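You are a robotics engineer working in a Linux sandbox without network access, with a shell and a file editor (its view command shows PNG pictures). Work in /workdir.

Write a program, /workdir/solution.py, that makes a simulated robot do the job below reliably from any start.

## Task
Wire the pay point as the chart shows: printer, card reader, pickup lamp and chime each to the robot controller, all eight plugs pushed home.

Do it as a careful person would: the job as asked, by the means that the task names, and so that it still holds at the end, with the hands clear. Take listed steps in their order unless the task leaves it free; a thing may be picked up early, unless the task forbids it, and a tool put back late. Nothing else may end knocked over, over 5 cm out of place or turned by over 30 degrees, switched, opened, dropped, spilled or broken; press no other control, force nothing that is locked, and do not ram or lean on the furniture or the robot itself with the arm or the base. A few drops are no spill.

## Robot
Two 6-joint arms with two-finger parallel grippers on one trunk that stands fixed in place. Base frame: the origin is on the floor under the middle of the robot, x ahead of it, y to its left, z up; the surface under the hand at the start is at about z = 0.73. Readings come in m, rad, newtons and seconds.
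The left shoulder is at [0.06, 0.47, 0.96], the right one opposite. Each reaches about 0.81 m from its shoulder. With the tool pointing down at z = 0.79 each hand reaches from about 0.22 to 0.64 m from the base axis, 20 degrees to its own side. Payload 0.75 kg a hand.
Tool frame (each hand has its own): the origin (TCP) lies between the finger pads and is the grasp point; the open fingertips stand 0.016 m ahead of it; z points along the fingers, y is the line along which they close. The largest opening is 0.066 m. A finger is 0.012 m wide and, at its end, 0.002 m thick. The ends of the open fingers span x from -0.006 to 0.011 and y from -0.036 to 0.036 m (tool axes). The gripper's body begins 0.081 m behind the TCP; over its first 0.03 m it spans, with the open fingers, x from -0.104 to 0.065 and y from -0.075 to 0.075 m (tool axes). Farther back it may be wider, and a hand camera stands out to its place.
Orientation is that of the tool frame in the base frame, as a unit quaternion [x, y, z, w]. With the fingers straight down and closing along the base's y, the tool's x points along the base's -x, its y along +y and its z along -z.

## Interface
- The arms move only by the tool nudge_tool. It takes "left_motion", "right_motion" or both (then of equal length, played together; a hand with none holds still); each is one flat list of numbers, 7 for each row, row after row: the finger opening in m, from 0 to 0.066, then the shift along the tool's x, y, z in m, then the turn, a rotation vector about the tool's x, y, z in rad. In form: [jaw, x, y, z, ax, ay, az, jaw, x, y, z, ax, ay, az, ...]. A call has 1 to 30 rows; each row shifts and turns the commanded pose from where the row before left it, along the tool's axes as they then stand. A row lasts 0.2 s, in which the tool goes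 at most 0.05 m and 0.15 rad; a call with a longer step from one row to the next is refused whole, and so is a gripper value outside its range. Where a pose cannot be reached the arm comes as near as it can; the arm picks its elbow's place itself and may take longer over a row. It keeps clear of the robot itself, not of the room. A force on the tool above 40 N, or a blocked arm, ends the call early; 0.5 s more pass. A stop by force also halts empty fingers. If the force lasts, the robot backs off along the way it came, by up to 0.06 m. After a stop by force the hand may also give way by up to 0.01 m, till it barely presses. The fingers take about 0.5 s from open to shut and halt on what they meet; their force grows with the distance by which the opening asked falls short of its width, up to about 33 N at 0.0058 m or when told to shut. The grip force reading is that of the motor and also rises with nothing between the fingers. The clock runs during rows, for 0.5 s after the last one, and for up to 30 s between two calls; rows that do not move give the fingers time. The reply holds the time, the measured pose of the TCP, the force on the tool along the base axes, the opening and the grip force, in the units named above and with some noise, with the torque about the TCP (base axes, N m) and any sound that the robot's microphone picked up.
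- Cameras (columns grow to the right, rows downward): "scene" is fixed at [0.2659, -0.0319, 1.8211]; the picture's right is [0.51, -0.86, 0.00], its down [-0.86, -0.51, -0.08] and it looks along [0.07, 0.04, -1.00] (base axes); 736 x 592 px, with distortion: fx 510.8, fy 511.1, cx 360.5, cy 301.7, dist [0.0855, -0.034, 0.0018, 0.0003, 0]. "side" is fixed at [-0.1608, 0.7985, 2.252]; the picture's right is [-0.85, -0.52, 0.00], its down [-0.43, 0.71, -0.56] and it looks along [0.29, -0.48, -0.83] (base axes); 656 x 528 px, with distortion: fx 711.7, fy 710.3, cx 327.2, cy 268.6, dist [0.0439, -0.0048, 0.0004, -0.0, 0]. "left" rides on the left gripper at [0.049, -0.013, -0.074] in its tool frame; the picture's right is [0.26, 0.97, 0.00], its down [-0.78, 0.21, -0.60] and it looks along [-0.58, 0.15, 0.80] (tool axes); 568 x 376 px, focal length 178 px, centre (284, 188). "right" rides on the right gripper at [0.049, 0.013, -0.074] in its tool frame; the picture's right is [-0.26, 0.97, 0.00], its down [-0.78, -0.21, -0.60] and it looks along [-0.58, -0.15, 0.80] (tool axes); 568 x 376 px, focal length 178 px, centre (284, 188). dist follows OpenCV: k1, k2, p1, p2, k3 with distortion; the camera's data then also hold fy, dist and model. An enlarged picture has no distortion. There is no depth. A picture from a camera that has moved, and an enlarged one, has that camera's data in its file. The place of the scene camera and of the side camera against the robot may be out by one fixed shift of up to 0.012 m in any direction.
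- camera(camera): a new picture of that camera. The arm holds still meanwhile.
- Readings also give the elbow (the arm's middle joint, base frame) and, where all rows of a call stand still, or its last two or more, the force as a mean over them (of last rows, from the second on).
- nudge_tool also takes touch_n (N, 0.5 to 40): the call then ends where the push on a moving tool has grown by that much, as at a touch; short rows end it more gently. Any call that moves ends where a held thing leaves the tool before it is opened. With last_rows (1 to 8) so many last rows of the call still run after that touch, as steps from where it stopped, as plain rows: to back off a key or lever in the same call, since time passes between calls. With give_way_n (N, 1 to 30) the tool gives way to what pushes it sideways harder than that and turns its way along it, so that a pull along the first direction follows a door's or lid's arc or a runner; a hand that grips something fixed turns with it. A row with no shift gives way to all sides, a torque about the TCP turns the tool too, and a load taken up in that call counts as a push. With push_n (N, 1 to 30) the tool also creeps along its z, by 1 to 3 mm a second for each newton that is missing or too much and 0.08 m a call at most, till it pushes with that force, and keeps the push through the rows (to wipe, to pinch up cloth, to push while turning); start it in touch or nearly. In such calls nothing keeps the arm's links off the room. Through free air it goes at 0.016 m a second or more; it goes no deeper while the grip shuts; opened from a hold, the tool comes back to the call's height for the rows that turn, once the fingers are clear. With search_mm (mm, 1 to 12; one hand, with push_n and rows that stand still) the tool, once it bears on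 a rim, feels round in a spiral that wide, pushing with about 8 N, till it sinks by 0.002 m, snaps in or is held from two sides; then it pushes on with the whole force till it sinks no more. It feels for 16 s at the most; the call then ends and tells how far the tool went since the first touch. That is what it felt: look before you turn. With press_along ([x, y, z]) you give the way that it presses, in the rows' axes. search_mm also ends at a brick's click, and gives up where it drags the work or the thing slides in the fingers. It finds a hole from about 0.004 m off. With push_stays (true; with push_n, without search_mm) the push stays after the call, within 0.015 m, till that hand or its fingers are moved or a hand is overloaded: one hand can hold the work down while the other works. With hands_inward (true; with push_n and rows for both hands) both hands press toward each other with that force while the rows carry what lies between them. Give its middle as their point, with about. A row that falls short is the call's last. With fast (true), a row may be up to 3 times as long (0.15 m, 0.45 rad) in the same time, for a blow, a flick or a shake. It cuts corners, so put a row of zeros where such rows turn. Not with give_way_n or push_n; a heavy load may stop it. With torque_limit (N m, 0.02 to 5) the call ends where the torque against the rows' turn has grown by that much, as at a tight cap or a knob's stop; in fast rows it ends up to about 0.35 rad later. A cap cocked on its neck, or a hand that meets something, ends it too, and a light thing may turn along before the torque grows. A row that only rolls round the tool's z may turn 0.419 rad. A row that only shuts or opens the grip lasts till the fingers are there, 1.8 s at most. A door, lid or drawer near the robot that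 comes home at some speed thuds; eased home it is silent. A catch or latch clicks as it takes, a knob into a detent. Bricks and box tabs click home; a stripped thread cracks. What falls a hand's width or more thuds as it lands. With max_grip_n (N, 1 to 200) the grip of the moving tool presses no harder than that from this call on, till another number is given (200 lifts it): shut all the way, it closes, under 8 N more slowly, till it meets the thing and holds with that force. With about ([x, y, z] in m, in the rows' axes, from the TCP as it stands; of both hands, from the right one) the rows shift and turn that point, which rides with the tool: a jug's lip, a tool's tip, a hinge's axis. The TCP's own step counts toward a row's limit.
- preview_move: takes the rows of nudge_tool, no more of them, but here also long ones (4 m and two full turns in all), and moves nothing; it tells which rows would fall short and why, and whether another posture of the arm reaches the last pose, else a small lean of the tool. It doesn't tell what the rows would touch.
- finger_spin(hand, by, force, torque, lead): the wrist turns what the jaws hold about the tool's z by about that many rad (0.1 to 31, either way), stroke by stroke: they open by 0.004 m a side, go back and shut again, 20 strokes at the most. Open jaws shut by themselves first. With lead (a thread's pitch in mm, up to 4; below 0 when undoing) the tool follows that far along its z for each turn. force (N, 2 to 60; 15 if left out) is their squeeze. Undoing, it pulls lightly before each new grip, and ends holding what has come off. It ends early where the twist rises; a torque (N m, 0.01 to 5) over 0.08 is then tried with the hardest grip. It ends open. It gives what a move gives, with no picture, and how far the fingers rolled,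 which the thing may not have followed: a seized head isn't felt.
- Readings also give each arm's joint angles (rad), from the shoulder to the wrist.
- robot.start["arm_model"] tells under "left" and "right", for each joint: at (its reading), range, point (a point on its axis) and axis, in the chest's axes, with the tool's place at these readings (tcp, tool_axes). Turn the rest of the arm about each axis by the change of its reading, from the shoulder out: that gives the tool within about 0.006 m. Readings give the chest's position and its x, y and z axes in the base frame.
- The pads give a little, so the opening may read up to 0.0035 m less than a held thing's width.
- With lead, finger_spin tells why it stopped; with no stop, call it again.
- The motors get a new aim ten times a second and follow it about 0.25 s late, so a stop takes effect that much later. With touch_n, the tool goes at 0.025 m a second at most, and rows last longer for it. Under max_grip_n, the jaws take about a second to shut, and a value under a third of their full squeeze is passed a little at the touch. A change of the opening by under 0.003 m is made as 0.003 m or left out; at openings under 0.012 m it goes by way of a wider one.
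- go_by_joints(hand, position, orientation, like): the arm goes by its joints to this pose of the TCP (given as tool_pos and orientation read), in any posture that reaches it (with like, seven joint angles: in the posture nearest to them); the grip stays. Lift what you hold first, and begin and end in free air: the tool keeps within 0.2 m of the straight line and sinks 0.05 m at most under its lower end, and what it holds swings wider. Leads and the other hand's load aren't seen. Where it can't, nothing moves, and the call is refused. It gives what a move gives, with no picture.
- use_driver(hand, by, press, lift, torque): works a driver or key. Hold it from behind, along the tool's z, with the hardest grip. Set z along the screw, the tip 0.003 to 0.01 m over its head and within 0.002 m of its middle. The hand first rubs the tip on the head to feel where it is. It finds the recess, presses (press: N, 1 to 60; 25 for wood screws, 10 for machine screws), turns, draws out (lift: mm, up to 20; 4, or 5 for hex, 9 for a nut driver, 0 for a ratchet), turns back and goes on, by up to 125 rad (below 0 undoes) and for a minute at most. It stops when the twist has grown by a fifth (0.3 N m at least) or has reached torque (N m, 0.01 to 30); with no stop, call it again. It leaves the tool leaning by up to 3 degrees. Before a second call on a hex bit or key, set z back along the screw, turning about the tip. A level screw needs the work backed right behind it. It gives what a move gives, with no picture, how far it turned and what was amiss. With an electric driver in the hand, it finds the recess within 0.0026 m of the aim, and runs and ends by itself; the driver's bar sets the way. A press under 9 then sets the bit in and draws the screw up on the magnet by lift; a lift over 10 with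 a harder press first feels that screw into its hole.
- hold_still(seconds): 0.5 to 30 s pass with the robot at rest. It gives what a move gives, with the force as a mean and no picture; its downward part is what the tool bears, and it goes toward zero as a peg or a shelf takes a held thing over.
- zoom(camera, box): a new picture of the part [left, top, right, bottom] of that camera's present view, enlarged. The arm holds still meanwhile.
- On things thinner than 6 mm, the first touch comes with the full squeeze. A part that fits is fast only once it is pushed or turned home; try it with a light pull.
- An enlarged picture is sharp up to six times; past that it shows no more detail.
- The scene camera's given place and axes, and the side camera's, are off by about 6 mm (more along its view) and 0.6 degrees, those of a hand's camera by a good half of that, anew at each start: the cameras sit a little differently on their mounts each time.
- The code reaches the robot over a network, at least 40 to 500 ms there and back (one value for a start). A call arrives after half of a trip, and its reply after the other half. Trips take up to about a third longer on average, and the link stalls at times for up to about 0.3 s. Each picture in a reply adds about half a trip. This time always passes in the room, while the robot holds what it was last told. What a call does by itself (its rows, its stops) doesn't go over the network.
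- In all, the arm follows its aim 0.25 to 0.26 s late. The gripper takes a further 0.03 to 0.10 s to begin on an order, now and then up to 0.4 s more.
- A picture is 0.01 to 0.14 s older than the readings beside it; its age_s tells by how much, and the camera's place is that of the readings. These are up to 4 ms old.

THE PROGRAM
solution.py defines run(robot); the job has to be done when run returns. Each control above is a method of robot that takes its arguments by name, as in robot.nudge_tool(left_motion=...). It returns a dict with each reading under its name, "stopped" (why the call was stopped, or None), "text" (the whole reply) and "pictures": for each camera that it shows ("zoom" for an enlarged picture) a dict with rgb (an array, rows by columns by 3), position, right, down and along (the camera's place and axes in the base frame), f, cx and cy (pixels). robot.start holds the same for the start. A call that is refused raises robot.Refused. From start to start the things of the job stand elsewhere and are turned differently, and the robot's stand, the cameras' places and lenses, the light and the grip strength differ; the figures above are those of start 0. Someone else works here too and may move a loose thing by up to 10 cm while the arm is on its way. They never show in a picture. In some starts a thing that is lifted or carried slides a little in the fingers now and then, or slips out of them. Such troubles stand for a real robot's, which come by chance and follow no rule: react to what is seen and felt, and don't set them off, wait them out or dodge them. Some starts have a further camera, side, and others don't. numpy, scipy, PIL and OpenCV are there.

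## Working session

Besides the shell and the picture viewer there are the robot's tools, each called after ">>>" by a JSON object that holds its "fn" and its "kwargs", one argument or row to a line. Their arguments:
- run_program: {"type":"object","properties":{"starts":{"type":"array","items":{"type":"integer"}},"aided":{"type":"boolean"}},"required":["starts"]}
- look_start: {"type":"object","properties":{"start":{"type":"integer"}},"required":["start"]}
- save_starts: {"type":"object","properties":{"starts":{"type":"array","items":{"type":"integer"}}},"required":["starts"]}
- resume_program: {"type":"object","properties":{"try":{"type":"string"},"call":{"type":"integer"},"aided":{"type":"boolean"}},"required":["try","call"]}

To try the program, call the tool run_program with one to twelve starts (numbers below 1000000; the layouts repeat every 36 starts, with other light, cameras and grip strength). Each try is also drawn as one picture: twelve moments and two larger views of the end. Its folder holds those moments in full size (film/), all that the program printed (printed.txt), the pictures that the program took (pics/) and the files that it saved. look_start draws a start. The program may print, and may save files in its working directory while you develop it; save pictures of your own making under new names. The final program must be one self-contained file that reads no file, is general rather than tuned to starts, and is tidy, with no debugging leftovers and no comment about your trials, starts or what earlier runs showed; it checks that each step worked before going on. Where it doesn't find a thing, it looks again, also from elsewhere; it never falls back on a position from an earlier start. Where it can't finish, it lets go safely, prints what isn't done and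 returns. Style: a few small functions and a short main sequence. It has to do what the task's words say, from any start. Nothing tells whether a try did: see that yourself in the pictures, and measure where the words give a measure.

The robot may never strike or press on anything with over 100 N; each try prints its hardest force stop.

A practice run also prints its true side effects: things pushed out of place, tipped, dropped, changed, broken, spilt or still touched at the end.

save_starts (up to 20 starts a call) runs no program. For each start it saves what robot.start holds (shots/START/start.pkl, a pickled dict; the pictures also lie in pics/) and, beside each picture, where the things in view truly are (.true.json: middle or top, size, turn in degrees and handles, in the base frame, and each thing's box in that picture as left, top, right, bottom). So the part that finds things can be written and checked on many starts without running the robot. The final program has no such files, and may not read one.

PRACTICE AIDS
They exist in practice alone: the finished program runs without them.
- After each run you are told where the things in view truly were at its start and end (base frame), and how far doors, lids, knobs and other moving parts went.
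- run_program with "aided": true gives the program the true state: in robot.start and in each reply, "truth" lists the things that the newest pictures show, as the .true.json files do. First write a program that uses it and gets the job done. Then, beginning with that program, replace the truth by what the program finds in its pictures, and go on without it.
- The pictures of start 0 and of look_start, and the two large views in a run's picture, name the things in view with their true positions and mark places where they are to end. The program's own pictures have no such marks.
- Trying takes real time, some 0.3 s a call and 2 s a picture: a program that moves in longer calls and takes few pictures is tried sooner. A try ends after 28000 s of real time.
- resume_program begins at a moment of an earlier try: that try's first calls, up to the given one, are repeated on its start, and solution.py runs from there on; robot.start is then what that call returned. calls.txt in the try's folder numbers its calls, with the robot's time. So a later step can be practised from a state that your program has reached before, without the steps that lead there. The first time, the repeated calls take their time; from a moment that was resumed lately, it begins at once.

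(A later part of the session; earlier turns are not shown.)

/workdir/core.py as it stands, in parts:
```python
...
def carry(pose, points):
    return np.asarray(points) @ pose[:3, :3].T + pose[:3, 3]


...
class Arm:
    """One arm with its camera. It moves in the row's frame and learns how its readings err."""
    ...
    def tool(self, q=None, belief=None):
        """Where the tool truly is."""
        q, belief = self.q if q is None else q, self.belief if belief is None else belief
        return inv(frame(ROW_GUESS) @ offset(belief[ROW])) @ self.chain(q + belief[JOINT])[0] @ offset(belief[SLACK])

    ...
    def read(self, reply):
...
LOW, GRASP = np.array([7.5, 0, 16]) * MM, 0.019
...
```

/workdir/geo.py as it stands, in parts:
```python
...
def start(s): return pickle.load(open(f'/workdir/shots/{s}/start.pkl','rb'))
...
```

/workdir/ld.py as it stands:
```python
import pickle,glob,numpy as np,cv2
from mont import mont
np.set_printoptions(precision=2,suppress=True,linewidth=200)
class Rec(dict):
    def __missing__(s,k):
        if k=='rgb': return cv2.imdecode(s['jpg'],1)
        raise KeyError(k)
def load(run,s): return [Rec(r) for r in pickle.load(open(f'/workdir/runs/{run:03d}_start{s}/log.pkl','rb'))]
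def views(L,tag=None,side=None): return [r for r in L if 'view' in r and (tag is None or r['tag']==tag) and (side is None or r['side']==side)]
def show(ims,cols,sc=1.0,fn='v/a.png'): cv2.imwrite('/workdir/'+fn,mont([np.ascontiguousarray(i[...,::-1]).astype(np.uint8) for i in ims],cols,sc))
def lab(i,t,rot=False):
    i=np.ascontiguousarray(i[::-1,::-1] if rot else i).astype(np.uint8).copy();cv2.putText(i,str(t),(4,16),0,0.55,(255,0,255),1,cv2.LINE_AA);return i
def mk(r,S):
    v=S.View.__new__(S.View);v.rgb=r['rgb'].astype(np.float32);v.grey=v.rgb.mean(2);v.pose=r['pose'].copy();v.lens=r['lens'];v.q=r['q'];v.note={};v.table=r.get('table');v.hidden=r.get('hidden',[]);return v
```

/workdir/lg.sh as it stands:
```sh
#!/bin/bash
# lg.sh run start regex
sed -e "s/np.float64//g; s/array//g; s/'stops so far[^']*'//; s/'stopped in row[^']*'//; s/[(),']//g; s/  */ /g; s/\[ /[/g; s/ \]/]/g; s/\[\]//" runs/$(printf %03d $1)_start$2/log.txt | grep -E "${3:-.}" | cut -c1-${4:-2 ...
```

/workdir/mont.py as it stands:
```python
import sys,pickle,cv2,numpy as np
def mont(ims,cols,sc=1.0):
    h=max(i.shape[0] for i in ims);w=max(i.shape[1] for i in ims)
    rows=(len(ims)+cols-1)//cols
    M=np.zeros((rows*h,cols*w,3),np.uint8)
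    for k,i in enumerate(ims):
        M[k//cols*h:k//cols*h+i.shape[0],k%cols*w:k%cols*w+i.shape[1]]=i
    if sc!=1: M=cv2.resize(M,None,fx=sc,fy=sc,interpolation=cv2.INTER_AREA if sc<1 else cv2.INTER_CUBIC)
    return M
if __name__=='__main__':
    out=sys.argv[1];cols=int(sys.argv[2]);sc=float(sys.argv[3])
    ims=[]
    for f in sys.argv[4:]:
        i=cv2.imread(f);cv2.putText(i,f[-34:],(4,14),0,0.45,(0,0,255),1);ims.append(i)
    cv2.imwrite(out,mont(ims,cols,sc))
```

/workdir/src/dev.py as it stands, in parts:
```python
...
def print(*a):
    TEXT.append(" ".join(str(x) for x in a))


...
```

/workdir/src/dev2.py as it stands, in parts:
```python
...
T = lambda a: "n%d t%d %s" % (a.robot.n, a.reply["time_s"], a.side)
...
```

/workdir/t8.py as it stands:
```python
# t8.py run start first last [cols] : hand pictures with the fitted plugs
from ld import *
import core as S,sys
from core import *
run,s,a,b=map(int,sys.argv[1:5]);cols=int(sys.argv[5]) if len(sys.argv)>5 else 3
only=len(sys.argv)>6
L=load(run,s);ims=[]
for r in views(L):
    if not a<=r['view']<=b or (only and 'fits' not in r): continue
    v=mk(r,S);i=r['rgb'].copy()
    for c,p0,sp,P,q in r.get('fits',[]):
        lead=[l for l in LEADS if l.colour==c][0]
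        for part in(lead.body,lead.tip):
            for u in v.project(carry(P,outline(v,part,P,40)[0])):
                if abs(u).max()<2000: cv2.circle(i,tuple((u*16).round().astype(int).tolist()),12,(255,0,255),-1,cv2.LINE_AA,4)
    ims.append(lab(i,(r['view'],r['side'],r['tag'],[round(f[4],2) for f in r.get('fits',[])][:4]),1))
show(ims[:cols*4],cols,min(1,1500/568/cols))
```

>>> {"fn": "run_program", "kwargs": {
  "starts": [0,3,5,16],
  "aided": true
}}

```text
start 0: the program ran to its end; ended at 1299 s after 574 calls; force stops 1, the hardest at 40 N; side effects: none; picture: runs/013_start0/film.png
truly, at the start (base frame, m): blue lead middle [0.364, 0.039, 0.733]; blue plug middle [0.494, -0.013, 0.737], turned -76.0 degrees; blue plug middle [0.454, 0.146, 0.737], turned -76.0 degrees; white lead middle [0.367, 0.383, 0.733]; white plug middle [0.406, 0.251, 0.736], turned -127.0 degrees; white plug middle [0.505, 0.381, 0.736], turned -127.0 degrees; red lead middle [0.303, -0.393, 0.733]; red plug middle [0.378, -0.276, 0.736], turned -69.0 degrees; red plug middle [0.437, -0.428, 0.736], turned -69.0 degrees; green lead middle [0.384, -0.224, 0.733]; green plug middle [0.485, -0.126, 0.736], turned -82.0 degrees; green plug middle [0.509, -0.288, 0.736], turned -82.0 degrees
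truly, at the end (base frame, m): blue lead middle [0.425, 0.149, 0.748]; blue plug middle [0.526, 0.028, 0.772], turned -90.0 degrees; blue plug middle [0.526, 0.272, 0.772], turned -89.0 degrees; white lead middle [0.417, 0.064, 0.749]; white plug middle [0.524, -0.024, 0.772], turned -90.0 degrees; white plug middle [0.524, 0.14, 0.772], turned -90.0 degrees; red lead middle [0.416, -0.16, 0.746]; red plug middle [0.524, -0.076, 0.771], turned -91.0 degrees; red plug middle [0.524, -0.24, 0.771], turned -90.0 degrees; green lead middle [0.424, -0.247, 0.748]; green plug middle [0.527, -0.128, 0.772], turned -90.0 degrees; green plug middle [0.527, -0.365, 0.772], turned -90.0 degrees
All eight plugs are home. 12 steps 1 troubles

start 3: the program ran to its end; ended at 1132 s after 581 calls; force stops 0; side effects: none; picture: runs/013_start3/film.png
truly, at the start (base frame, m): blue lead middle [0.364, 0.023, 0.733]; blue plug middle [0.49, -0.037, 0.737], turned -80.0 degrees; blue plug middle [0.461, 0.124, 0.737], turned -80.0 degrees; white lead middle [0.311, 0.278, 0.733]; white plug middle [0.433, 0.213, 0.736], turned -82.0 degrees; white plug middle [0.409, 0.376, 0.736], turned -82.0 degrees; red lead middle [0.48, -0.356, 0.733]; red plug middle [0.607, -0.299, 0.736], turned -99.0 degrees; red plug middle [0.572, -0.459, 0.736], turned -103.0 degrees; green lead middle [0.319, -0.182, 0.733]; green plug middle [0.434, -0.101, 0.736], turned -90.0 degrees; green plug middle [0.433, -0.265, 0.736], turned -90.0 degrees
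truly, at the end (base frame, m): blue lead middle [0.429, 0.124, 0.75]; blue plug middle [0.526, 0.027, 0.773], turned -87.0 degrees; blue plug middle [0.525, 0.27, 0.772], turned -85.0 degrees; white lead middle [0.415, 0.058, 0.748]; white plug middle [0.523, -0.024, 0.771], turned -90.0 degrees; white plug middle [0.524, 0.14, 0.771], turned -90.0 degrees; red lead middle [0.432, -0.203, 0.752]; red plug middle [0.525, -0.077, 0.772], turned -88.0 degrees; red plug middle [0.525, -0.24, 0.772], turned -89.0 degrees; green lead middle [0.423, -0.229, 0.748]; green plug middle [0.527, -0.128, 0.772], turned -90.0 degrees; green plug middle [0.527, -0.365, 0.772], turned -90.0 degrees
All eight plugs are home. 11 steps 0 troubles

start 5: the program ran to its end; ended at 1420 s after 730 calls; force stops 0; side effects: none; picture: runs/013_start5/film.png
truly, at the start (base frame, m): blue lead middle [0.314, 0.046, 0.733]; blue plug middle [0.423, -0.042, 0.737], turned -93.0 degrees; blue plug middle [0.432, 0.122, 0.737], turned -93.0 degrees; white lead middle [0.277, 0.172, 0.734]; white plug middle [0.379, 0.079, 0.736], turned -96.0 degrees; white plug middle [0.396, 0.242, 0.736], turned -96.0 degrees; red lead middle [0.263, -0.196, 0.734]; red plug middle [0.402, -0.186, 0.736], turned -122.0 degrees; red plug middle [0.315, -0.324, 0.736], turned -122.0 degrees; green lead middle [0.374, -0.188, 0.733]; green plug middle [0.487, -0.105, 0.736], turned -89.0 degrees; green plug middle [0.49, -0.269, 0.736], turned -89.0 degrees; wiring chart middle [0.754, -0.123, 0.863], turned -86.0 degrees
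truly, at the end (base frame, m): blue lead middle [0.424, 0.151, 0.748]; blue plug middle [0.526, 0.029, 0.772], turned -92.0 degrees; blue plug middle [0.526, 0.272, 0.772], turned -90.0 degrees; white lead middle [0.415, 0.055, 0.75]; white plug middle [0.524, -0.024, 0.772], turned -90.0 degrees; white plug middle [0.524, 0.141, 0.773], turned -92.0 degrees; red lead middle [0.416, -0.159, 0.748]; red plug middle [0.525, -0.076, 0.772], turned -90.0 degrees; red plug middle [0.525, -0.24, 0.772], turned -90.0 degrees; green lead middle [0.424, -0.246, 0.749]; green plug middle [0.527, -0.128, 0.772], turned -89.0 degrees; green plug middle [0.527, -0.365, 0.772], turned -90.0 degrees
All eight plugs are home. 14 steps 2 troubles

start 16: the program ran to its end; ended at 2568 s after 1200 calls; force stops 1, the hardest at 41 N; side effects: none; picture: runs/013_start16/film.png
truly, at the start (base frame, m): blue lead middle [0.318, 0.027, 0.733]; blue plug middle [0.452, -0.015, 0.737], turned -72.0 degrees; blue plug middle [0.4, 0.141, 0.737], turned -72.0 degrees; white lead middle [0.397, 0.227, 0.733]; white plug middle [0.54, 0.198, 0.736], turned -61.0 degrees; white plug middle [0.461, 0.342, 0.736], turned -61.0 degrees; red lead middle [0.425, -0.188, 0.734]; red plug middle [0.565, -0.18, 0.736], turned -124.0 degrees; red plug middle [0.461, -0.332, 0.736], turned -133.0 degrees; green lead middle [0.379, -0.192, 0.733]; green plug middle [0.48, -0.095, 0.736], turned -82.0 degrees; green plug middle [0.503, -0.258, 0.736], turned -82.0 degrees
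truly, at the end (base frame, m): blue lead middle [0.434, 0.114, 0.753]; blue plug middle [0.525, 0.027, 0.772], turned -87.0 degrees; blue plug middle [0.524, 0.27, 0.772], turned -84.0 degrees; white lead middle [0.416, 0.068, 0.75]; white plug middle [0.524, -0.025, 0.773], turned -87.0 degrees; white plug middle [0.524, 0.14, 0.772], turned -90.0 degrees; red lead middle [0.435, -0.184, 0.754]; red plug middle [0.547, -0.185, 0.741], turned -134.0 degrees; red plug middle [0.525, -0.24, 0.772], turned -89.0 degrees; green lead middle [0.422, -0.247, 0.751]; green plug middle [0.526, -0.128, 0.772], turned -89.0 degrees; green plug middle [0.527, -0.365, 0.772], turned -90.0 degrees
Not plugged in: controller LAMP. 12 steps 35 troubles
```

```bash
cd /workdir; for s in 16 0; do echo "### $s"; ./lg.sh 13 $s '=====|SURVEY|Starting|DRAW|STOP.*limit|pop|thud' 190 | head -52; done
```

```text
### 16
SURVEY n26 b:-75 39 18-127 196 18 g:-46 -43 7C-24 -207 7 w:13 256 27-64 399 27 r:-68 -294 -4337 -138 -33
DRAW white 13 256 27
===== tug n26 t65 left -33 230 -150 [-0.12 0. 0.]
SURVEY n49 b:-127 195 17-76 40 20 g:-47 -43 7C-25 -208 6 w:-64 398 24-89 252 28 r:-68 -294 -4337 -138 -32
DRAW red 37 -138 -32
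===== tug n49 t113 right -24 -91 140 [-0.12 0. 0.]
 STOP 56 stopped in row 2 right hand: the force on the tool passed its limit at 41 N the readings are from after the
Starting over with this step: the right hand was stopped: stopped in row 2 right hand: the force on the tool passed its limit at 41 N the readings are from after the stop; the commanded pose
SURVEY n67 b:-76 39 18-127 196 17 g:-25 -208 6-47 -44 6C w:-89 253 28-64 399 24 r:-68 -294 -4337 -138 -33
===== relay n67 t145 right blue -76 39 18 -130 78 0 tilt 22
SURVEY n100 b:-127 193 0-134 83 9 g:-47 -44 7C-24 -207 7 w:-89 253 29-64 398 23 r:-68 -293 -4337 -138 -32
===== plug_in n100 t214 left blue -134 83 9 controller NET tilt 32 q [0.88 1.05 0.87 -0.52 0.95 1.1]
SURVEY n155 b:-128 193 -5 g:-47 -43 7C-24 -207 7 w:-89 252 28-64 398 22 r:-68 -294 -4337 -138 -33
===== plug_in n155 t298 left blue -128 193 -5 printer NET tilt 22 q [0.46 0.61 1.71 -0.33 0.54 0.69]
SURVEY n211 b: g:-25 -208 7-47 -43 7C w:-88 251 23-64 398 22 r:-68 -294 -4338 -139 -32
===== plug_in n211 t397 right green -25 -208 7 chime IN tilt 26 q [0.28 0.53 1.89 -0.44 0.35 0.58]
SURVEY n263 b: g:-47 -41 27 w:-89 252 25-64 398 22 r:-73 -294 -2838 -137 -21
===== plug_in n263 t474 right red -73 -294 -28 lamp POWER tilt 22 q [0.54 0.67 1.6 -0.4 0.62 0.74]
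SURVEY n305 b: g:-52 -40 36 w:-64 399 22-89 251 23 r:38 -137 -18
===== plug_in n305 t551 right green -52 -40 36 controller SOUND tilt 22 q [0.72 0.86 1.22 -0.39 0.86 0.86]
SURVEY n356 b: g: w:-65 398 21-88 252 24 r:21 -144 -34
===== relay n356 t644 left white -88 252 24 -130 26 0 tilt 22
SURVEY n386 b: g: w:-179 -10 -9-121 274 35 r:21 -145 -37
===== plug_in n386 t692 left white -121 274 35 reader DATA tilt 22 q [0.69 0.81 1.31 -0.34 0.8 0.87]
SURVEY n434 b: g: w:-175 -14 -3782 125 178 r:22 -144 -36
===== plug_in n438 t796 right white -175 -14 -37 controller PAY tilt 38 q [0.92 1.06 0.9 -0.73 0.92 1.23]
SURVEY n501 b: g: w:83 124 177 r:20 -143 -37
DRAW red 20 -143 -37
Starting over with this step: there is no free stretch of the red cable.
SURVEY n522 b: g: w:82 125 178-290 681 96 r:21 -143 -36
DRAW red 21 -143 -36
Starting over with this step: there is no free stretch of the red cable.
SURVEY n542 b: g: w:82 124 -178 r:21 -144 -38
DRAW red 21 -144 -38
Starting over with this step: there is no free stretch of the red cable.
SURVEY n563 b: g: w:82 125 178 r:21 -144 -37
DRAW red 21 -144 -37
Starting over with this step: there is no free stretch of the red cable.
SURVEY n585 b: g: w:82 125 179 r:21 -144 -35
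DRAW red 21 -144 -35
Starting over with this step: there is no free stretch of the red cable.
SURVEY n606 b: g: w:82 125 -178 r:21 -144 -35
DRAW red 21 -144 -35
Starting over with this step: there is no free stretch of the red cable.
SURVEY n626 b: g: w:82 125 177 r:21 -144 -36
DRAW red 21 -144 -36
Starting over with this step: there is no free stretch of the red cable.
SURVEY n646 b: g: w:82 125 -179 r:21 -144 -35
DRAW red 21 -144 -35
Starting over with this step: there is no free stretch of the red cable.
SURVEY n669 b: g: w:81 125 -177 r:21 -144 -35
DRAW red 21 -144 -35
### 0
SURVEY n29 b:-73 200 13-33 39 12 g:-18 -238 8-42 -74 8 w:-21 424 -36-122 292 -38 r:-89 -375 21-149 -221 21
===== plug_in n29 t65 right green -42 -74 8 controller SOUND tilt 22 q [0.73 0.83 1.26 -0.37 0.8 0.95]
SURVEY n82 b:-73 200 13-34 39 13 g:-18 -238 8 w:-122 292 -37-20 425 -34 r:-89 -375 21-147 -219 20
===== plug_in n82 t168 right green -18 -238 8 chime IN tilt 26 q [0.28 0.52 1.93 -0.43 0.3 0.66]
SURVEY n132 b:-33 39 13-73 200 14 g: w:-122 292 -37-21 425 -34 r:-89 -375 21-117 -231 22
===== plug_in n132 t276 left blue -73 200 14 printer NET tilt 22 q [0.49 0.6 1.73 -0.41 0.49 0.75]
SURVEY n186 b:-36 40 -33 g: w:-21 424 -35 r:-116 -230 22-89 -375 21
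===== plug_in n186 t366 left blue -36 40 -33 controller NET tilt 32 q [0.91 1.04 0.9 -0.59 0.9 1.15]
SURVEY n240 b: g: w:-21 425 -35-121 292 -38C r:-89 -375 21-117 -230 22
===== plug_in n240 t484 right red -117 -230 22 controller LAMP tilt 32 q [0.84 0.9 1.18 -0.62 0.77 1.23]
Starting over with this step: the right hand cannot reach [-0.24 -0.32 0.03].
SURVEY n267 b: g: w:-20 425 -34-120 291 -37C r:-118 -227 23-89 -375 22
===== plug_in n267 t554 left white -20 425 -34 reader DATA tilt 22 q [0.72 0.8 1.34 -0.41 0.74 0.92]
SURVEY n316 b: g: w:-121 291 -32C r:-118 -226 24-89 -375 22
===== plug_in n316 t670 right red -89 -375 22 lamp POWER tilt 32 q [0.58 0.61 1.78 -0.86 0.4 1.33]
SURVEY n362 b: g: w:-120 290 -31C r:-116 -243 -10C
DRAW white -120 290 -31
===== tug n362 t791 left -168 319 150 [-0.08 -0.06 0.]
SURVEY n383 b: g: w:-204 196 -55 r:-116 -243 -9C
===== relay n383 t828 left white -204 196 -55 -130 26 0 tilt 22
SURVEY n410 b: g: w:-123 9 -31 r:-116 -243 -10C
===== plug_in n410 t913 right white -123 9 -31 controller PAY tilt 38 q [0.93 1.03 0.95 -0.72 0.86 1.34]
SURVEY n477 b: g: w:-290 681 95 r:-116 -243 -9C
DRAW red -116 -243 -9
===== tug n487 t1089 right -180 -232 160 [-0.04 -0.06 0.]
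SURVEY n508 b: g: w: r:-149 -282 -3
===== plug_in n508 t1141 right red -149 -282 -3 controller LAMP tilt 32 q [0.84 0.9 1.18 -0.62 0.77 1.23]
 STOP 521 stopped in row 1 right hand: the force on the tool passed its limit at 40 N the readings are from after the
```

View /workdir/runs/013_start16/film.png

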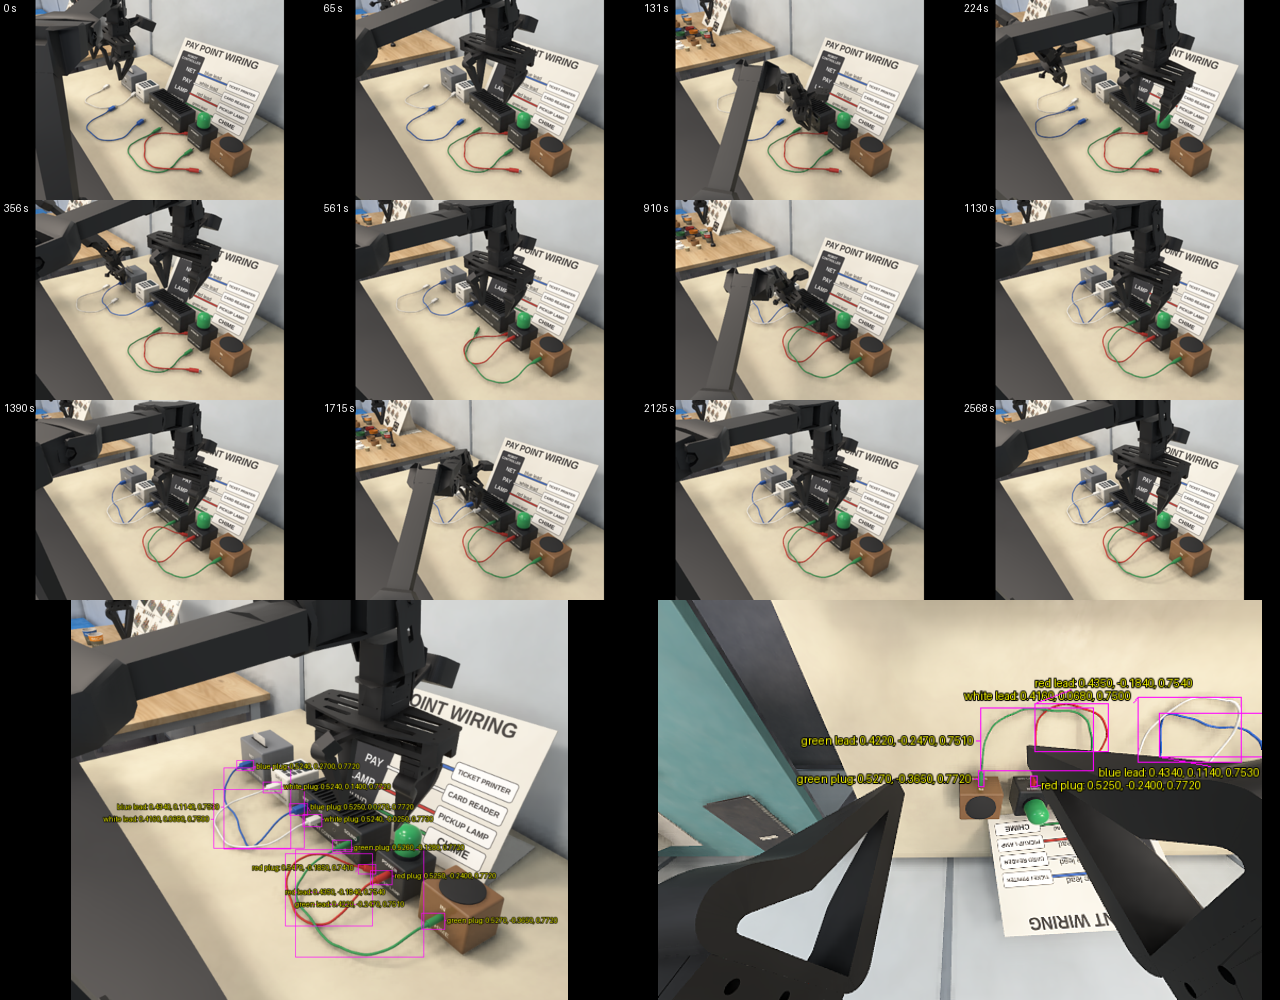

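```bash
cd /workdir && cat > cl.py <<'EOF'
# cl.py run start a b : calls with tool pose in the row frame
from ld import *
import core as S,sys,geo
from core import *
run,s,a,b=map(int,sys.argv[1:5]);L=load(run,s)
class R_: start=geo.start(s%36)
A={k:Arm(R_,k,None) for k in('left','right')}
for r in L:
    if 'view' in r: A[r['side']].belief=r['belief']
    if r.get('call')=='nudge_tool' and a<=r['n']<=b:
        side=[k for k in A if k+'_motion' in r['args']][0];x=A[side];x.read(r['reply']);T=x.tool();rows=np.reshape(r['args'][side+'_motion'],(-1,7))
        print(r['n'],'t%d'%r['reply']['time_s'],side[0],len(rows),'low',(carry(T,LOW)*1000).round(0),'hd %d tilt %d'%(np.degrees(np.arctan2(-T[0,1],T[1,1])),np.degrees(np.arccos(-T[2,2]))),'q',x.q[2:5].round(2),'F',x.wrench[:3].round(0),'w%.0f'%(x.width*1000),(r['reply']['stopped'] or '')[:60])
EOF
python cl.py 13 16 49 60; python cl.py 13 0 508 526; ./lg.sh 13 0 . 150 | sed -n '/plug_in n508/,/lined/p'; python t8.py 13 16 49 56 3; cp v/a.png v/b.png;  python t8.py 13 0 508 524 3
```

```text
50 t124 r 30 low [ -57. -131.  136.] hd -31 tilt 17 q [ 1.12 -0.35  1.4 ] F [-4. -2.  0.] w26 
51 t125 r 6 low [-27. -94. 102.] hd -39 tilt 19 q [ 0.93 -0.4   1.36] F [-3. -3. -1.] w26 
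53 t127 r 5 low [-26. -80.  38.] hd -39 tilt 20 q [ 0.96 -0.42  1.22] F [-4. -0.  4.] w26 
54 t128 r 3 low [-29. -79.  21.] hd -38 tilt 20 q [ 0.99 -0.44  1.17] F [-8. -0. 16.] w24 
55 t130 r 3 low [-28. -77.  21.] hd -39 tilt 20 q [ 0.97 -0.43  1.18] F [-23. -10.  30.] w22 
56 t131 r 3 low [-30. -78.  20.] hd -39 tilt 20 q [ 0.97 -0.43  1.19] F [-3. -1.  0.] w25 stopped in row 2 (right hand): the force on the tool passed 
57 t132 r 3 low [-36. -74.  19.] hd -39 tilt 20 q [ 0.98 -0.42  1.19] F [-7. -4.  2.] w41 
58 t133 r 4 low [-41. -82.  63.] hd -39 tilt 20 q [ 1.04 -0.42  1.24] F [ 3.  3. -1.] w43 
59 t134 r 2 low [-51. -73.  69.] hd -38 tilt 20 q [ 1.05 -0.42  1.25] F [ 3.  3. -2.] w43 
60 t139 r 21 low [-214.  -93.  352.] hd 13 tilt 1 q [ 1.08 -0.06  1.81] F [ 0.  1. -1.] w66 
509 t1163 r 30 low [-186. -307.  173.] hd -2 tilt 35 q [ 2.4  -0.82  0.76] F [-1.  0.  1.] w31 
510 t1167 r 13 low [-186. -280.  106.] hd -2 tilt 32 q [ 2.5  -1.14  0.41] F [0. 0. 1.] w31 
511 t1170 r 14 low [-175. -288.   51.] hd -4 tilt 31 q [ 2.49 -1.63  0.34] F [-1.  0.  0.] w31 
514 t1175 r 10 low [-168. -284.   19.] hd -3 tilt 31 q [ 2.46 -1.98  0.37] F [-1. -1.  1.] w31 
517 t1178 r 4 low [-167. -281.    9.] hd -3 tilt 32 q [ 2.45 -2.05  0.39] F [-0. -1.  0.] w31 
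518 t1179 r 4 low [-166. -280.    2.] hd -3 tilt 32 q [ 2.45 -2.13  0.4 ] F [-3. -0.  6.] w31 
519 t1181 r 2 low [-166. -280.    2.] hd -3 tilt 32 q [ 2.45 -2.14  0.41] F [-5. -3. 14.] w31 
520 t1182 r 2 low [-166. -279.    2.] hd -2 tilt 32 q [ 2.45 -2.14  0.41] F [-8. -3. 19.] w32 
521 t1183 r 3 low [-166. -281.    2.] hd -2 tilt 32 q [ 2.45 -2.15  0.41] F [-1. -1.  1.] w12 stopped in row 1 (right hand): the force on the tool passed 
522 t1185 r 4 low [-200. -281.    7.] hd -3 tilt 32 q [ 2.54 -2.1   0.45] F [ 1.  0. -1.] w11 
523 t1189 r 18 low [-202. -279.   73.] hd -2 tilt 32 q [ 2.56 -1.45  0.39] F [ 1.  2. -2.] w11 
525 t1197 r 30 low [-111. -103.   77.] hd 0 tilt 34 q [ 1.8  -0.88  0.68] F [-2. -1.  0.] w11 
526 t1200 r 12 low [-78. -33.  78.] hd 0 tilt 32 q [ 1.43 -0.67  0.78] F [-1. -2.  1.] w11 
===== plug_in n508 t1141 right red -149 -282 -3 controller LAMP tilt 32 q [0.84 0.9 1.18 -0.62 0.77 1.23]
 locate right 512 True [-0.06 0.89 -0.35] [-0.03 -0.03 -0.15] 0.1s
 fit 513 red 1.00 [0.7 0.7 0. 1.7 -52.5 1.]
 locate right 515 True [0.09 0.05 0.04] [-0.01 0.01 0.01] 0.1s
 fit 516 red 0.97 [0.2 -0.2 0.1 3.2 6.8 6.]
 STOP 521 stopped in row 1 right hand: the force on the tool passed its limit at 40 N the readings are from after the
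 pinched n521 miss [1.81 -0.25 2.35] w 11.6 grip 33.0
 fit 524 red 0.95 [-1.8 0.1 1.2 0.1 5.1 1.1]
 locate right 524 True [-0.11 0.05 0.] [-0.07 -0.03 -0.01] 0.1s
 looked n524 tip [-177.59 -254.48 36.83] rot [-5. -1. -49.] F [1.4 2.1 -2.2] w 11.4 slip [-1.8 1.2 5.1]
 locate right 527 True [0.48 -1.34 -0.57] [0.13 0.16 0.22] 0.2s
 fit 528 red 1.00 [-0.6 0. 0.2 0.1 -1.2 -1.4]
 locate right 528 True [-0.14 0.09 -0.07] [0.01 0.01 0.02] 0.1s
 looked n528 tip [-53.17 -5.47 41.65] rot [-5. -1. -8.] F [-1. -2.4 1.1] w 11.4 slip [-2.4 1.4 3.8]
 fit 532 red 1.00 [0.6 0.1 -0. 0. 12.7 4.]
 locate right 532 True [-0.06 -0.3 0.01] [-0.03 -0. -0.03] 0.1s
 looked n532 tip [-15.63 3.2 3.65] rot [9. 7. 15.] F [-2.7 -2.4 0.4] w 11.6 slip [-1.7 1.4 16.6]
 lined n534 tip [-2.46 0.01 -1.05] rot [-4. 0. -3.] F [-2.2 -2.9 0.8] w 11.6 slip [-1.7 1.4 16.6]
```

View /workdir/runs/013_start16/film/02_131s.png

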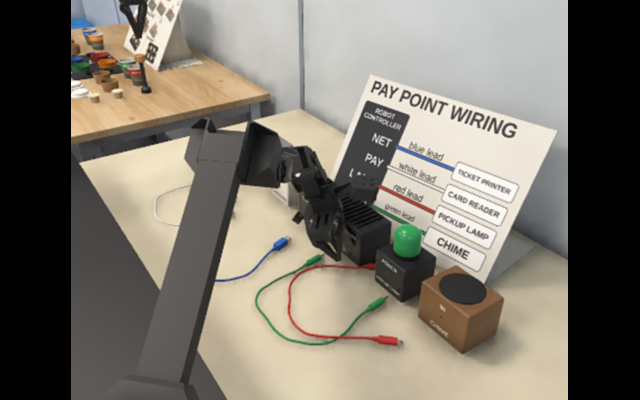

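```bash
cd /workdir && ls && cat build.sh && wc -l src/*.py && cat src/a_geometry.py src/d_arm.py
```

```text
B.npy
an6.py
an7.py
ba.py
build.sh
calfit.py
cl.py
core.py
dims.py
dyn.py
exp1.py
fing.py
fing2.py
geo.py
jt.py
kin.py
lay.py
ld.py
lg.sh
loc1.pkl
loc1.py
model0.py
mont.py
montr.py
pics
plugm.py
reach.py
rect1.py
runs
setmodel.py
shots
solution.py
src
start0
stiff.py
stiff2.py
t1.py
t10.py
t11.py
t12.py
t13.py
t2.py
t3.py
t4.py
t5.py
t6.py
t7.py
t8.py
t9.py
tri.py
v
vis.py
#!/bin/bash
# build.sh [dev|expN.py]: core.py is the final program; with an argument, solution.py gets the logging too
cd /workdir/src; cat a_geometry.py b_lettering.py c_plugs.py d_arm.py e_scene.py f_handling.py g_plan.py > ../core.py
if [ -z "$1" ]; then cp ../core.py ../solution.py; elif [ "$1" = dev ]; then cat ../core.py dev.py dev2.py > ../solution.py; else cat ../core.py dev.py dev2.py $1 > ../solution.py; fi
  107 src/a_geometry.py
  126 src/b_lettering.py
  104 src/c_plugs.py
  253 src/d_arm.py
   61 src/dev.py
   38 src/dev2.py
   89 src/e_scene.py
   17 src/exp2.py
   95 src/exp3.py
   39 src/exp4.py
  120 src/exp5.py
   43 src/exp6.py
   46 src/exp7.py
   34 src/exp8.py
  212 src/f_handling.py
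  218 src/g_plan.py
   28 src/old_dev2.py
  119 src/old_handling.py
 1749 total
"""Wires the pay point: each lead joins one device to the robot controller.

All places are in the row's frame: its origin is on the table under the middle of the
controller's face, x runs into the faces, y to the left and z up.
"""
from collections import Counter
from contextlib import suppress
from functools import partial

import cv2
import numpy as np
from numpy.linalg import inv, norm
from PIL import Image, ImageDraw, ImageFont
from scipy.optimize import least_squares
from scipy.spatial.transform import Rotation

MM = 0.001
X, Y, Z = np.eye(3)


class Trouble(Exception):
    """A step did not work."""


# ---------------------------------------------------------------- geometry

def frame(shift=(0, 0, 0), turn=(0, 0, 0)):
    pose = np.eye(4)
    pose[:3, :3], pose[:3, 3] = cv2.Rodrigues(np.array(turn, float))[0], shift
    return pose


def offset(six):
    return frame(six[:3], six[3:])


def step(a, b):
    """Shift and turn that lead from pose a to pose b, in a's axes."""
    rel = inv(a) @ b
    return np.r_[rel[:3, 3], Rotation.from_matrix(rel[:3, :3]).as_rotvec()]


def carry(pose, points):
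    return np.asarray(points) @ pose[:3, :3].T + pose[:3, 3]


def estimate(errors, mean, cov, guess=None):
    """Updates a Gaussian belief by errors that are given in standard deviations, some of them wild."""
    root = np.linalg.cholesky(cov)

    def residuals(u):
        e = errors(mean + root @ u)
        return np.r_[np.sign(e) * np.sqrt(4 * np.log1p(e * e / 4)), u]

    first = np.zeros(len(mean)) if guess is None else np.linalg.solve(root, guess - mean)
    fit = least_squares(residuals, first, xtol=1e-5, ftol=1e-4, max_nfev=40)
    return mean + root @ fit.x, root @ inv(fit.jac.T @ fit.jac) @ root.T


class View:
    """A picture with the pose of its camera."""

    def __init__(self, picture):
        self.rgb = picture["rgb"].astype(np.float32)
        self.grey = self.rgb.mean(2)
        axes = Rotation.from_matrix(np.transpose([picture[k] for k in ("right", "down", "along")]))
        self.pose = frame(picture["position"], axes.as_rotvec())
        self.lens = np.array([[picture["f"], 0, picture["cx"]], [0, picture["f"], picture["cy"]], [0, 0, 1.0]])
        self.hidden = []

    def project(self, points, pose=None):
        rays = carry(inv(self.pose if pose is None else pose), points) @ self.lens.T
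        return rays[..., :2] / np.maximum(rays[..., 2:], 1e-6)

    def sees(self, points):
        pixels = self.project(points)
        return ((pixels > 0) & (pixels < np.subtract(self.grey.shape[::-1], 1))).all(-1)

    def flatten(self, image, corner, across, down, size, border=cv2.BORDER_CONSTANT):
        """The image as it lies on a plane, with the given steps from pixel to pixel."""
        warp = self.lens @ self.pose[:3, :3].T @ np.c_[across, down, corner - self.pose[:3, 3]]
        return cv2.warpPerspective(image, warp, size, flags=cv2.INTER_LINEAR | cv2.WARP_INVERSE_MAP, borderMode=border)


def sample(image, pixels):
    pixels = pixels.astype(np.float32)
    return cv2.remap(image, pixels[..., 0], pixels[..., 1], cv2.INTER_LINEAR, borderMode=cv2.BORDER_REPLICATE)


def outline(view, corners, pose, count):
    """Points along the silhouette of a convex solid, and their outward directions in the picture."""
    pixels = view.project(carry(pose, corners))
    hull = cv2.convexHull(pixels.astype(np.float32), returnPoints=False)[:, 0]
    hull = np.r_[hull, hull[0]]
    sides = np.diff(pixels[hull], axis=0)
    run = np.r_[0, np.cumsum(norm(sides, axis=1))]
    at = (np.arange(count) + 0.5) / count * run[-1]
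    along = sides[np.searchsorted(run, at) - 1]
    points = np.transpose([np.interp(at, run, c) for c in corners[hull].T])
    return points, np.c_[along[:, 1], -along[:, 0]] / norm(along, axis=1)[:, None]


def strongest(scores, steps):
    """Along each line of scores, the place of the highest and its value (0 at a line's end)."""
    rows, top = np.arange(len(scores)), np.clip(scores.argmax(1), 1, len(steps) - 2)
    a, b, c = (scores[rows, top + i] for i in (-1, 0, 1))
    return steps[top] + np.clip(summit(a, b, c), -1, 1) * (steps[1] - steps[0]), b * ((b >= a) & (b >= c))


# ---------------------------------------------------------------- the arms

ROW_GUESS = np.array([0.55, -0.04, 0.73])
# What an arm learns about itself, with the spread it starts from.
JOINT, ROW, MOUNT, SLACK = slice(0, 6), slice(6, 12), slice(12, 18), slice(18, 24)
SPREAD = np.r_[[0.05] * 6, 0.04, 0.08, 0.01, 0.002, 0.002, 0.03, [0.005] * 3, [0.006] * 3, [0.0008] * 3, [0.003] * 3]
# How far a joint's command can turn back before friction lets the joint follow (rad).
PLAY = np.array([0.02, 0.03, 0.025, 0.02, 0.02, 0.02])
STIFFNESS = np.array([90, 230, 220, 50, 115, 40])
OPEN = 0.066


def hand_pose(place, heading, tilt):
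    """The tool with its fingers leaning by tilt from straight down toward heading."""
    return frame(place, Z * heading) @ frame(turn=Y * (np.pi - tilt))


def finger(side, jaw, length=14):
    """The wedge at a finger's end, in the tool's frame."""
    corners = np.array([corner for d in (0, length) for corner in (
        [7.5 + 0.18 * d, 0.09 * d, 16 - d], [7.5 + 0.19 * d, 1.6 + 0.47 * d, 16 - d], [-2.55 - 0.34 * d, 0.09 * d, 16 - d])])
    return (corners * MM + Y * jaw / 2) * [1, side, 1]


def fit_fingers(view, mount):
    """The shift of the camera on the hand that puts the open fingers where they show, or None."""
    def edges(shift):
        view.pose = frame(shift) @ mount
        points, normals = map(np.concatenate, zip(*(outline(view, finger(side, OPEN), np.eye(4), 80) for side in (-1, 1))))
        return points[points[:, 2] > 0.003], normals[points[:, 2] > 0.003]

    light = np.minimum(cv2.GaussianBlur(view.grey, (0, 0), 1), np.median(view.grey[:100]))
    soft, (points, normals) = cv2.GaussianBlur(light, (0, 0), 3), edges(np.zeros(3))
    shifts = np.mgrid[-16:17, -16:17, -16:17].reshape(3, -1).T[::2] * MM
    pixels = view.project(points - shifts[:, None])
    shift = shifts[(sample(soft, pixels + 4 * normals) - sample(soft, pixels - 4 * normals)).sum(1).argmax()]
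    for reach in (10, 6, 3):
        points, normals = edges(shift)
        pixels, steps = view.project(points), np.arange(-reach, reach + 0.1, 0.5)
        along, strength = strongest(np.gradient(sample(light, pixels[:, None] + normals[:, None] * steps[:, None]), axis=1), steps)
        good, pixels = (strength > 4) & view.sees(points), pixels + normals * along[:, None]

        def errors(trial):
            return ((view.project(points, frame(trial) @ mount) - pixels) * normals).sum(1)[good] * 6 / reach

        shift = estimate(errors, shift, np.eye(3) * 0.005 ** 2)[0]
    return shift if (abs(errors(shift)) < 2).sum() > 0.6 * len(points) else None


class Arm:
    """One arm with its camera. It moves in the row's frame and learns how its readings err."""
    USED = [0, 1, 3, 4, 5, 6]

    def __init__(self, robot, side, faces):
        self.robot, self.side, self.faces, self.sign = robot, side, faces, 1 if side == "left" else -1
        start, model = robot.start, robot.start["arm_model"][side]
        chest = frame(start["chest position"], Rotation.from_matrix(np.transpose(start["chest axes"])).as_rotvec())
        self.zero, self.limits = np.array(model["at"])[self.USED], np.array(model["range"])[self.USED]
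        self.points = carry(chest, np.array(model["point"])[self.USED])
        self.axes = np.array(model["axis"])[self.USED] @ chest[:3, :3].T
        self.axes /= norm(self.axes, axis=1)[:, None]
        self.rest = chest @ frame(model["tcp"], Rotation.from_matrix(np.transpose(model["tool_axes"])).as_rotvec())
        self.belief, self.cov = np.zeros(len(SPREAD)), np.diag(SPREAD ** 2)
        self.jaw, self.heard, self.table = OPEN, set(), None
        self.read(start)
        self.mount = inv(self.chain(self.q)[0]) @ View(start["pictures"][side]).pose
        self.located_at = self.q

    @property
    def middle(self):
        """Where the robot's middle is along the row."""
        return -ROW_GUESS[1] - self.belief[ROW][1]

    def chain(self, q):
        """The tool's pose in the base frame as the motors have it, and its Jacobian."""
        pose, axes, points = np.eye(4), np.empty((6, 3)), np.empty((6, 3))
        for i, (axis, point, angle) in enumerate(zip(self.axes, self.points, q - self.zero)):
            axes[i], points[i] = pose[:3, :3] @ axis, carry(pose, point)
            joint = frame(turn=axis * angle)
            joint[:3, 3] = point - joint[:3, :3] @ point
            pose = pose @ joint
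        pose = pose @ self.rest
        return pose, np.r_[np.cross(axes, pose[:3, 3] - points).T, axes.T]

    def unchain(self, pose, q):
        """The joint angles near q that give this pose in the base frame, or None."""
        for _ in range(40):
            now, jacobian = self.chain(q)
            error = (step(now, pose).reshape(2, 3) @ now[:3, :3].T).ravel()
            if abs(error).max() < 1e-5:
                return q
            change = np.linalg.solve(jacobian.T @ jacobian + 1e-6 * np.eye(6), jacobian.T @ error)
            q = q + change * min(1, 0.3 / abs(change).max())
        return None

    def tool(self, q=None, belief=None):
        """Where the tool truly is."""
        q, belief = self.q if q is None else q, self.belief if belief is None else belief
        return inv(frame(ROW_GUESS) @ offset(belief[ROW])) @ self.chain(q + belief[JOINT])[0] @ offset(belief[SLACK])

    def eye(self, q=None, belief=None):
        belief = self.belief if belief is None else belief
        return self.tool(q, belief) @ offset(belief[MOUNT]) @ self.mount

    def joints(self, pose):
        """The joint angles, with the wrist bent the usual way, that truly put the tool at pose, or None."""
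        target = frame(ROW_GUESS) @ offset(self.belief[ROW]) @ pose @ inv(offset(self.belief[SLACK]))
        q = self.unchain(target, np.array([0.7, 0.4, 1.8, 0, 0.9, 0.7]))
        if q is None:
            return None
        if q[4] < 0:
            q = q + [0, 0, 0, np.pi, -2 * q[4], np.pi]
        q = (q - self.belief[JOINT] + np.pi) % (2 * np.pi) - np.pi
        return q if ((q > self.limits[:, 0] + 0.06) & (q < self.limits[:, 1] - 0.06)).all() else None

    def read(self, reply):
        def reading(name):
            return np.array(reply[f"{self.side}_{name}"])

        q = reading("joint angles")[self.USED]
        pose, jacobian = self.chain(q)
        miss = step(pose, frame(reading("tool_pos"), Rotation.from_quat(reading("orientation")).as_rotvec()))
        weights = np.r_[[1 / 0.0001] * 3, [1 / 0.001] * 3]
        rows = np.r_[jacobian * weights[:, None], np.eye(6) / 0.0008]
        self.q = q + np.linalg.lstsq(rows, np.r_[(miss.reshape(2, 3) @ pose[:3, :3].T).ravel() * weights, [0] * 6], rcond=None)[0]
        self.width, self.wrench, self.reply = float(reading("width")), np.r_[reading("ft_force"), reading("torque")], reply

    def play(self, path, **options):
        """Shifts the command as the tool would move through these joint angles; False if it was stopped."""
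        poses = [self.chain(q)[0] for q in [self.q, *path]]
        rows = [[self.jaw, *step(a, b)] for a, b in zip(poses, poses[1:])]
        for first in range(0, len(rows), 30):
            motion = {f"{self.side}_motion": np.ravel(rows[first:first + 30]).tolist()}
            try:
                self.read(self.robot.nudge_tool(**motion, **options))
            except self.robot.Refused as refusal:
                raise Trouble(f"a move was refused: {refusal}")
            self.heard.update(sound for sound in ("snap", "pop") if sound in self.reply["text"])
            if self.reply["stopped"]:
                return False
        return True

    def glide(self, goal, stride=0.035, rest=1):
        """Takes the tool along a straight line toward these joint angles. Friction may leave it short."""
        start, end = self.chain(self.q)[0][:3, 3], self.chain(goal)[0][:3, 3]
        turn = abs(goal - self.q)
        path = []
        count = int(max(norm(end - start), (turn.sum() + turn[3:].max()) / 7.5, turn.sum() / 3.8 * (stride > 0.02)) / stride) + 1
        for share in np.arange(1, count + 1) / count:
            q = self.q + (goal - self.q) * share
            for _ in range(3):
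                pose, jacobian = self.chain(q)
                arm, miss = jacobian[:3, :3], start + (end - start) * share - pose[:3, 3]
                q[:3] += np.linalg.solve(arm.T @ arm + 1e-3 * np.eye(3), arm.T @ miss)
            path.append(q)
        if not self.play(path + path[-1:] * rest):
            raise Trouble(f"the {self.side} hand was stopped: {self.reply['stopped']}")

    def angles(self, pose):
        q = self.joints(pose)
        if q is None:
            raise Trouble(f"the {self.side} hand cannot reach {pose[:3, 3].round(2)}")
        return q

    def go(self, pose, stride=0.035):
        """Moves through free air to about pose, or nearer the shoulder if that is out of reach."""
        for _ in range(10):
            goal = self.joints(pose)
            if goal is not None and goal[2] > 0.35:
                break
            pose = frame([-0.007, 0.007 * self.sign, 0]) @ pose
        goal = self.angles(pose)
        for _ in range(3):
            self.glide(goal, stride)
            if norm((self.tool() - pose)[:3, 3]) < 0.008:
                break

    def senses(self, pose, way):
        """The sense in which each joint turns as the tool comes to pose along way."""
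        return np.where(self.angles(pose) > self.angles(frame(-0.01 * way) @ pose), 1, -1)

    def near(self, pose, short, stride=0.02):
        """Moves to pose but for this share of each joint's play, so that no joint will have to turn back."""
        self.glide(self.angles(pose) - short * PLAY, stride)

    def press(self, pose, force, point):
        """Bends the soft joints so that the tool, once at pose, pushes with just this force through point."""
        axes = offset(self.belief[ROW])[:3, :3]
        wrench = np.r_[axes @ force, axes @ np.cross(point - self.tool()[:3, 3], force)]
        torques = self.chain(self.q + self.belief[JOINT])[1].T @ wrench + self.chain(self.q)[1].T @ self.wrench
        self.glide(self.angles(pose) + torques / STIFFNESS, 0.004, 3)

    def grip(self, jaw, **options):
        self.jaw = jaw
        self.play([self.q] * 3, **options)

    def look(self, point, times):
        """A picture round a point, enlarged so many times."""
        whole = View(self.robot.start["pictures"][self.side])
        size = np.array(whole.grey.shape[::-1])
        half = size / times / 2
        middle = np.clip(whole.project(point, self.eye()), half, size - half)
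        box = np.r_[middle - half, middle + half].round().astype(int).tolist()
        view = View(self.robot.zoom(camera=self.side, box=box)["pictures"]["zoom"])
        q = self.unchain(view.pose @ inv(self.mount), self.q)
        view.q = self.q if q is None else q
        view.pose, view.table = self.eye(view.q), self.table
        view.hidden = [carry(self.tool(view.q), finger(side, self.width + 0.001, 75)) for side in (-self.sign, self.sign)]
        return view

    def find_fingers(self):
        """Learns how the camera sits on the hand from the outline of the open fingers."""
        self.grip(OPEN)
        view = self.look(carry(self.tool(), Z * 0.012), 2.3)
        self.mount = inv(self.chain(self.q)[0]) @ self.chain(view.q)[0] @ self.mount
        self.table = np.median(view.rgb[:len(view.rgb) // 3].reshape(-1, 3), 0)
        shift = fit_fingers(view, self.mount)
        if shift is not None:
            self.belief[MOUNT][:3] = shift
            self.cov[MOUNT, MOUNT] = np.diag(np.r_[[0.0002] * 3, [0.006] * 3] ** 2)
        return shift is not None

    def locate(self, view):
        """Corrects the belief by the lettering in a picture; False if too little of it shows."""
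        keep = np.ones(len(SPREAD))
        keep[SLACK] = np.exp(-norm(view.q - self.located_at) / 0.5)
        mean, cov = self.belief * keep, self.cov * np.outer(keep, keep) + np.diag(SPREAD ** 2 * (1.01 - keep ** 2) * (np.arange(24) >= 18))

        def fit(found, noise, guess):
            result = estimate(lambda b: (view.project(found[:, :3], self.eye(view.q, b)) - found[:, 3:]).ravel() / noise, mean, cov, guess)
            view.pose = self.eye(view.q, result[0])
            return result

        lost = self.cov[ROW, ROW][1, 1] > 0.04 ** 2
        afar = norm(view.q - self.located_at) > 0.3
        best, known = (0, []), self.eye(view.q, mean)
        middle = np.array([0, known[1, 3], 0.04])
        for scale, roll in [(s, r) for s in (0.85, 1, 1.18) for r in (-0.07, 0, 0.07)] if lost else [(1, 0)] * int(afar):
            view.pose = frame(middle, X * roll) @ frame((known[:3, 3] - middle) * scale - known[:3, 3]) @ known
            best = max(best, self.faces.search(view, (150, 60) if lost else (20, 20)), key=lambda result: result[0])
        view.pose, belief = known, mean
        if len(best[1]) >= 2:
            belief = fit(best[1], 6, mean)[0]
        for reach in (3, 1.2, 0.8):
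            found = self.faces.match(view, reach)
            if len(found) < (15 if lost else 3 if afar else 1):
                view.pose = self.eye(view.q)
                return False
            belief, spread = fit(found, 0.5, belief)
        self.belief, self.cov, self.located_at = belief, spread, view.q
        return True
```

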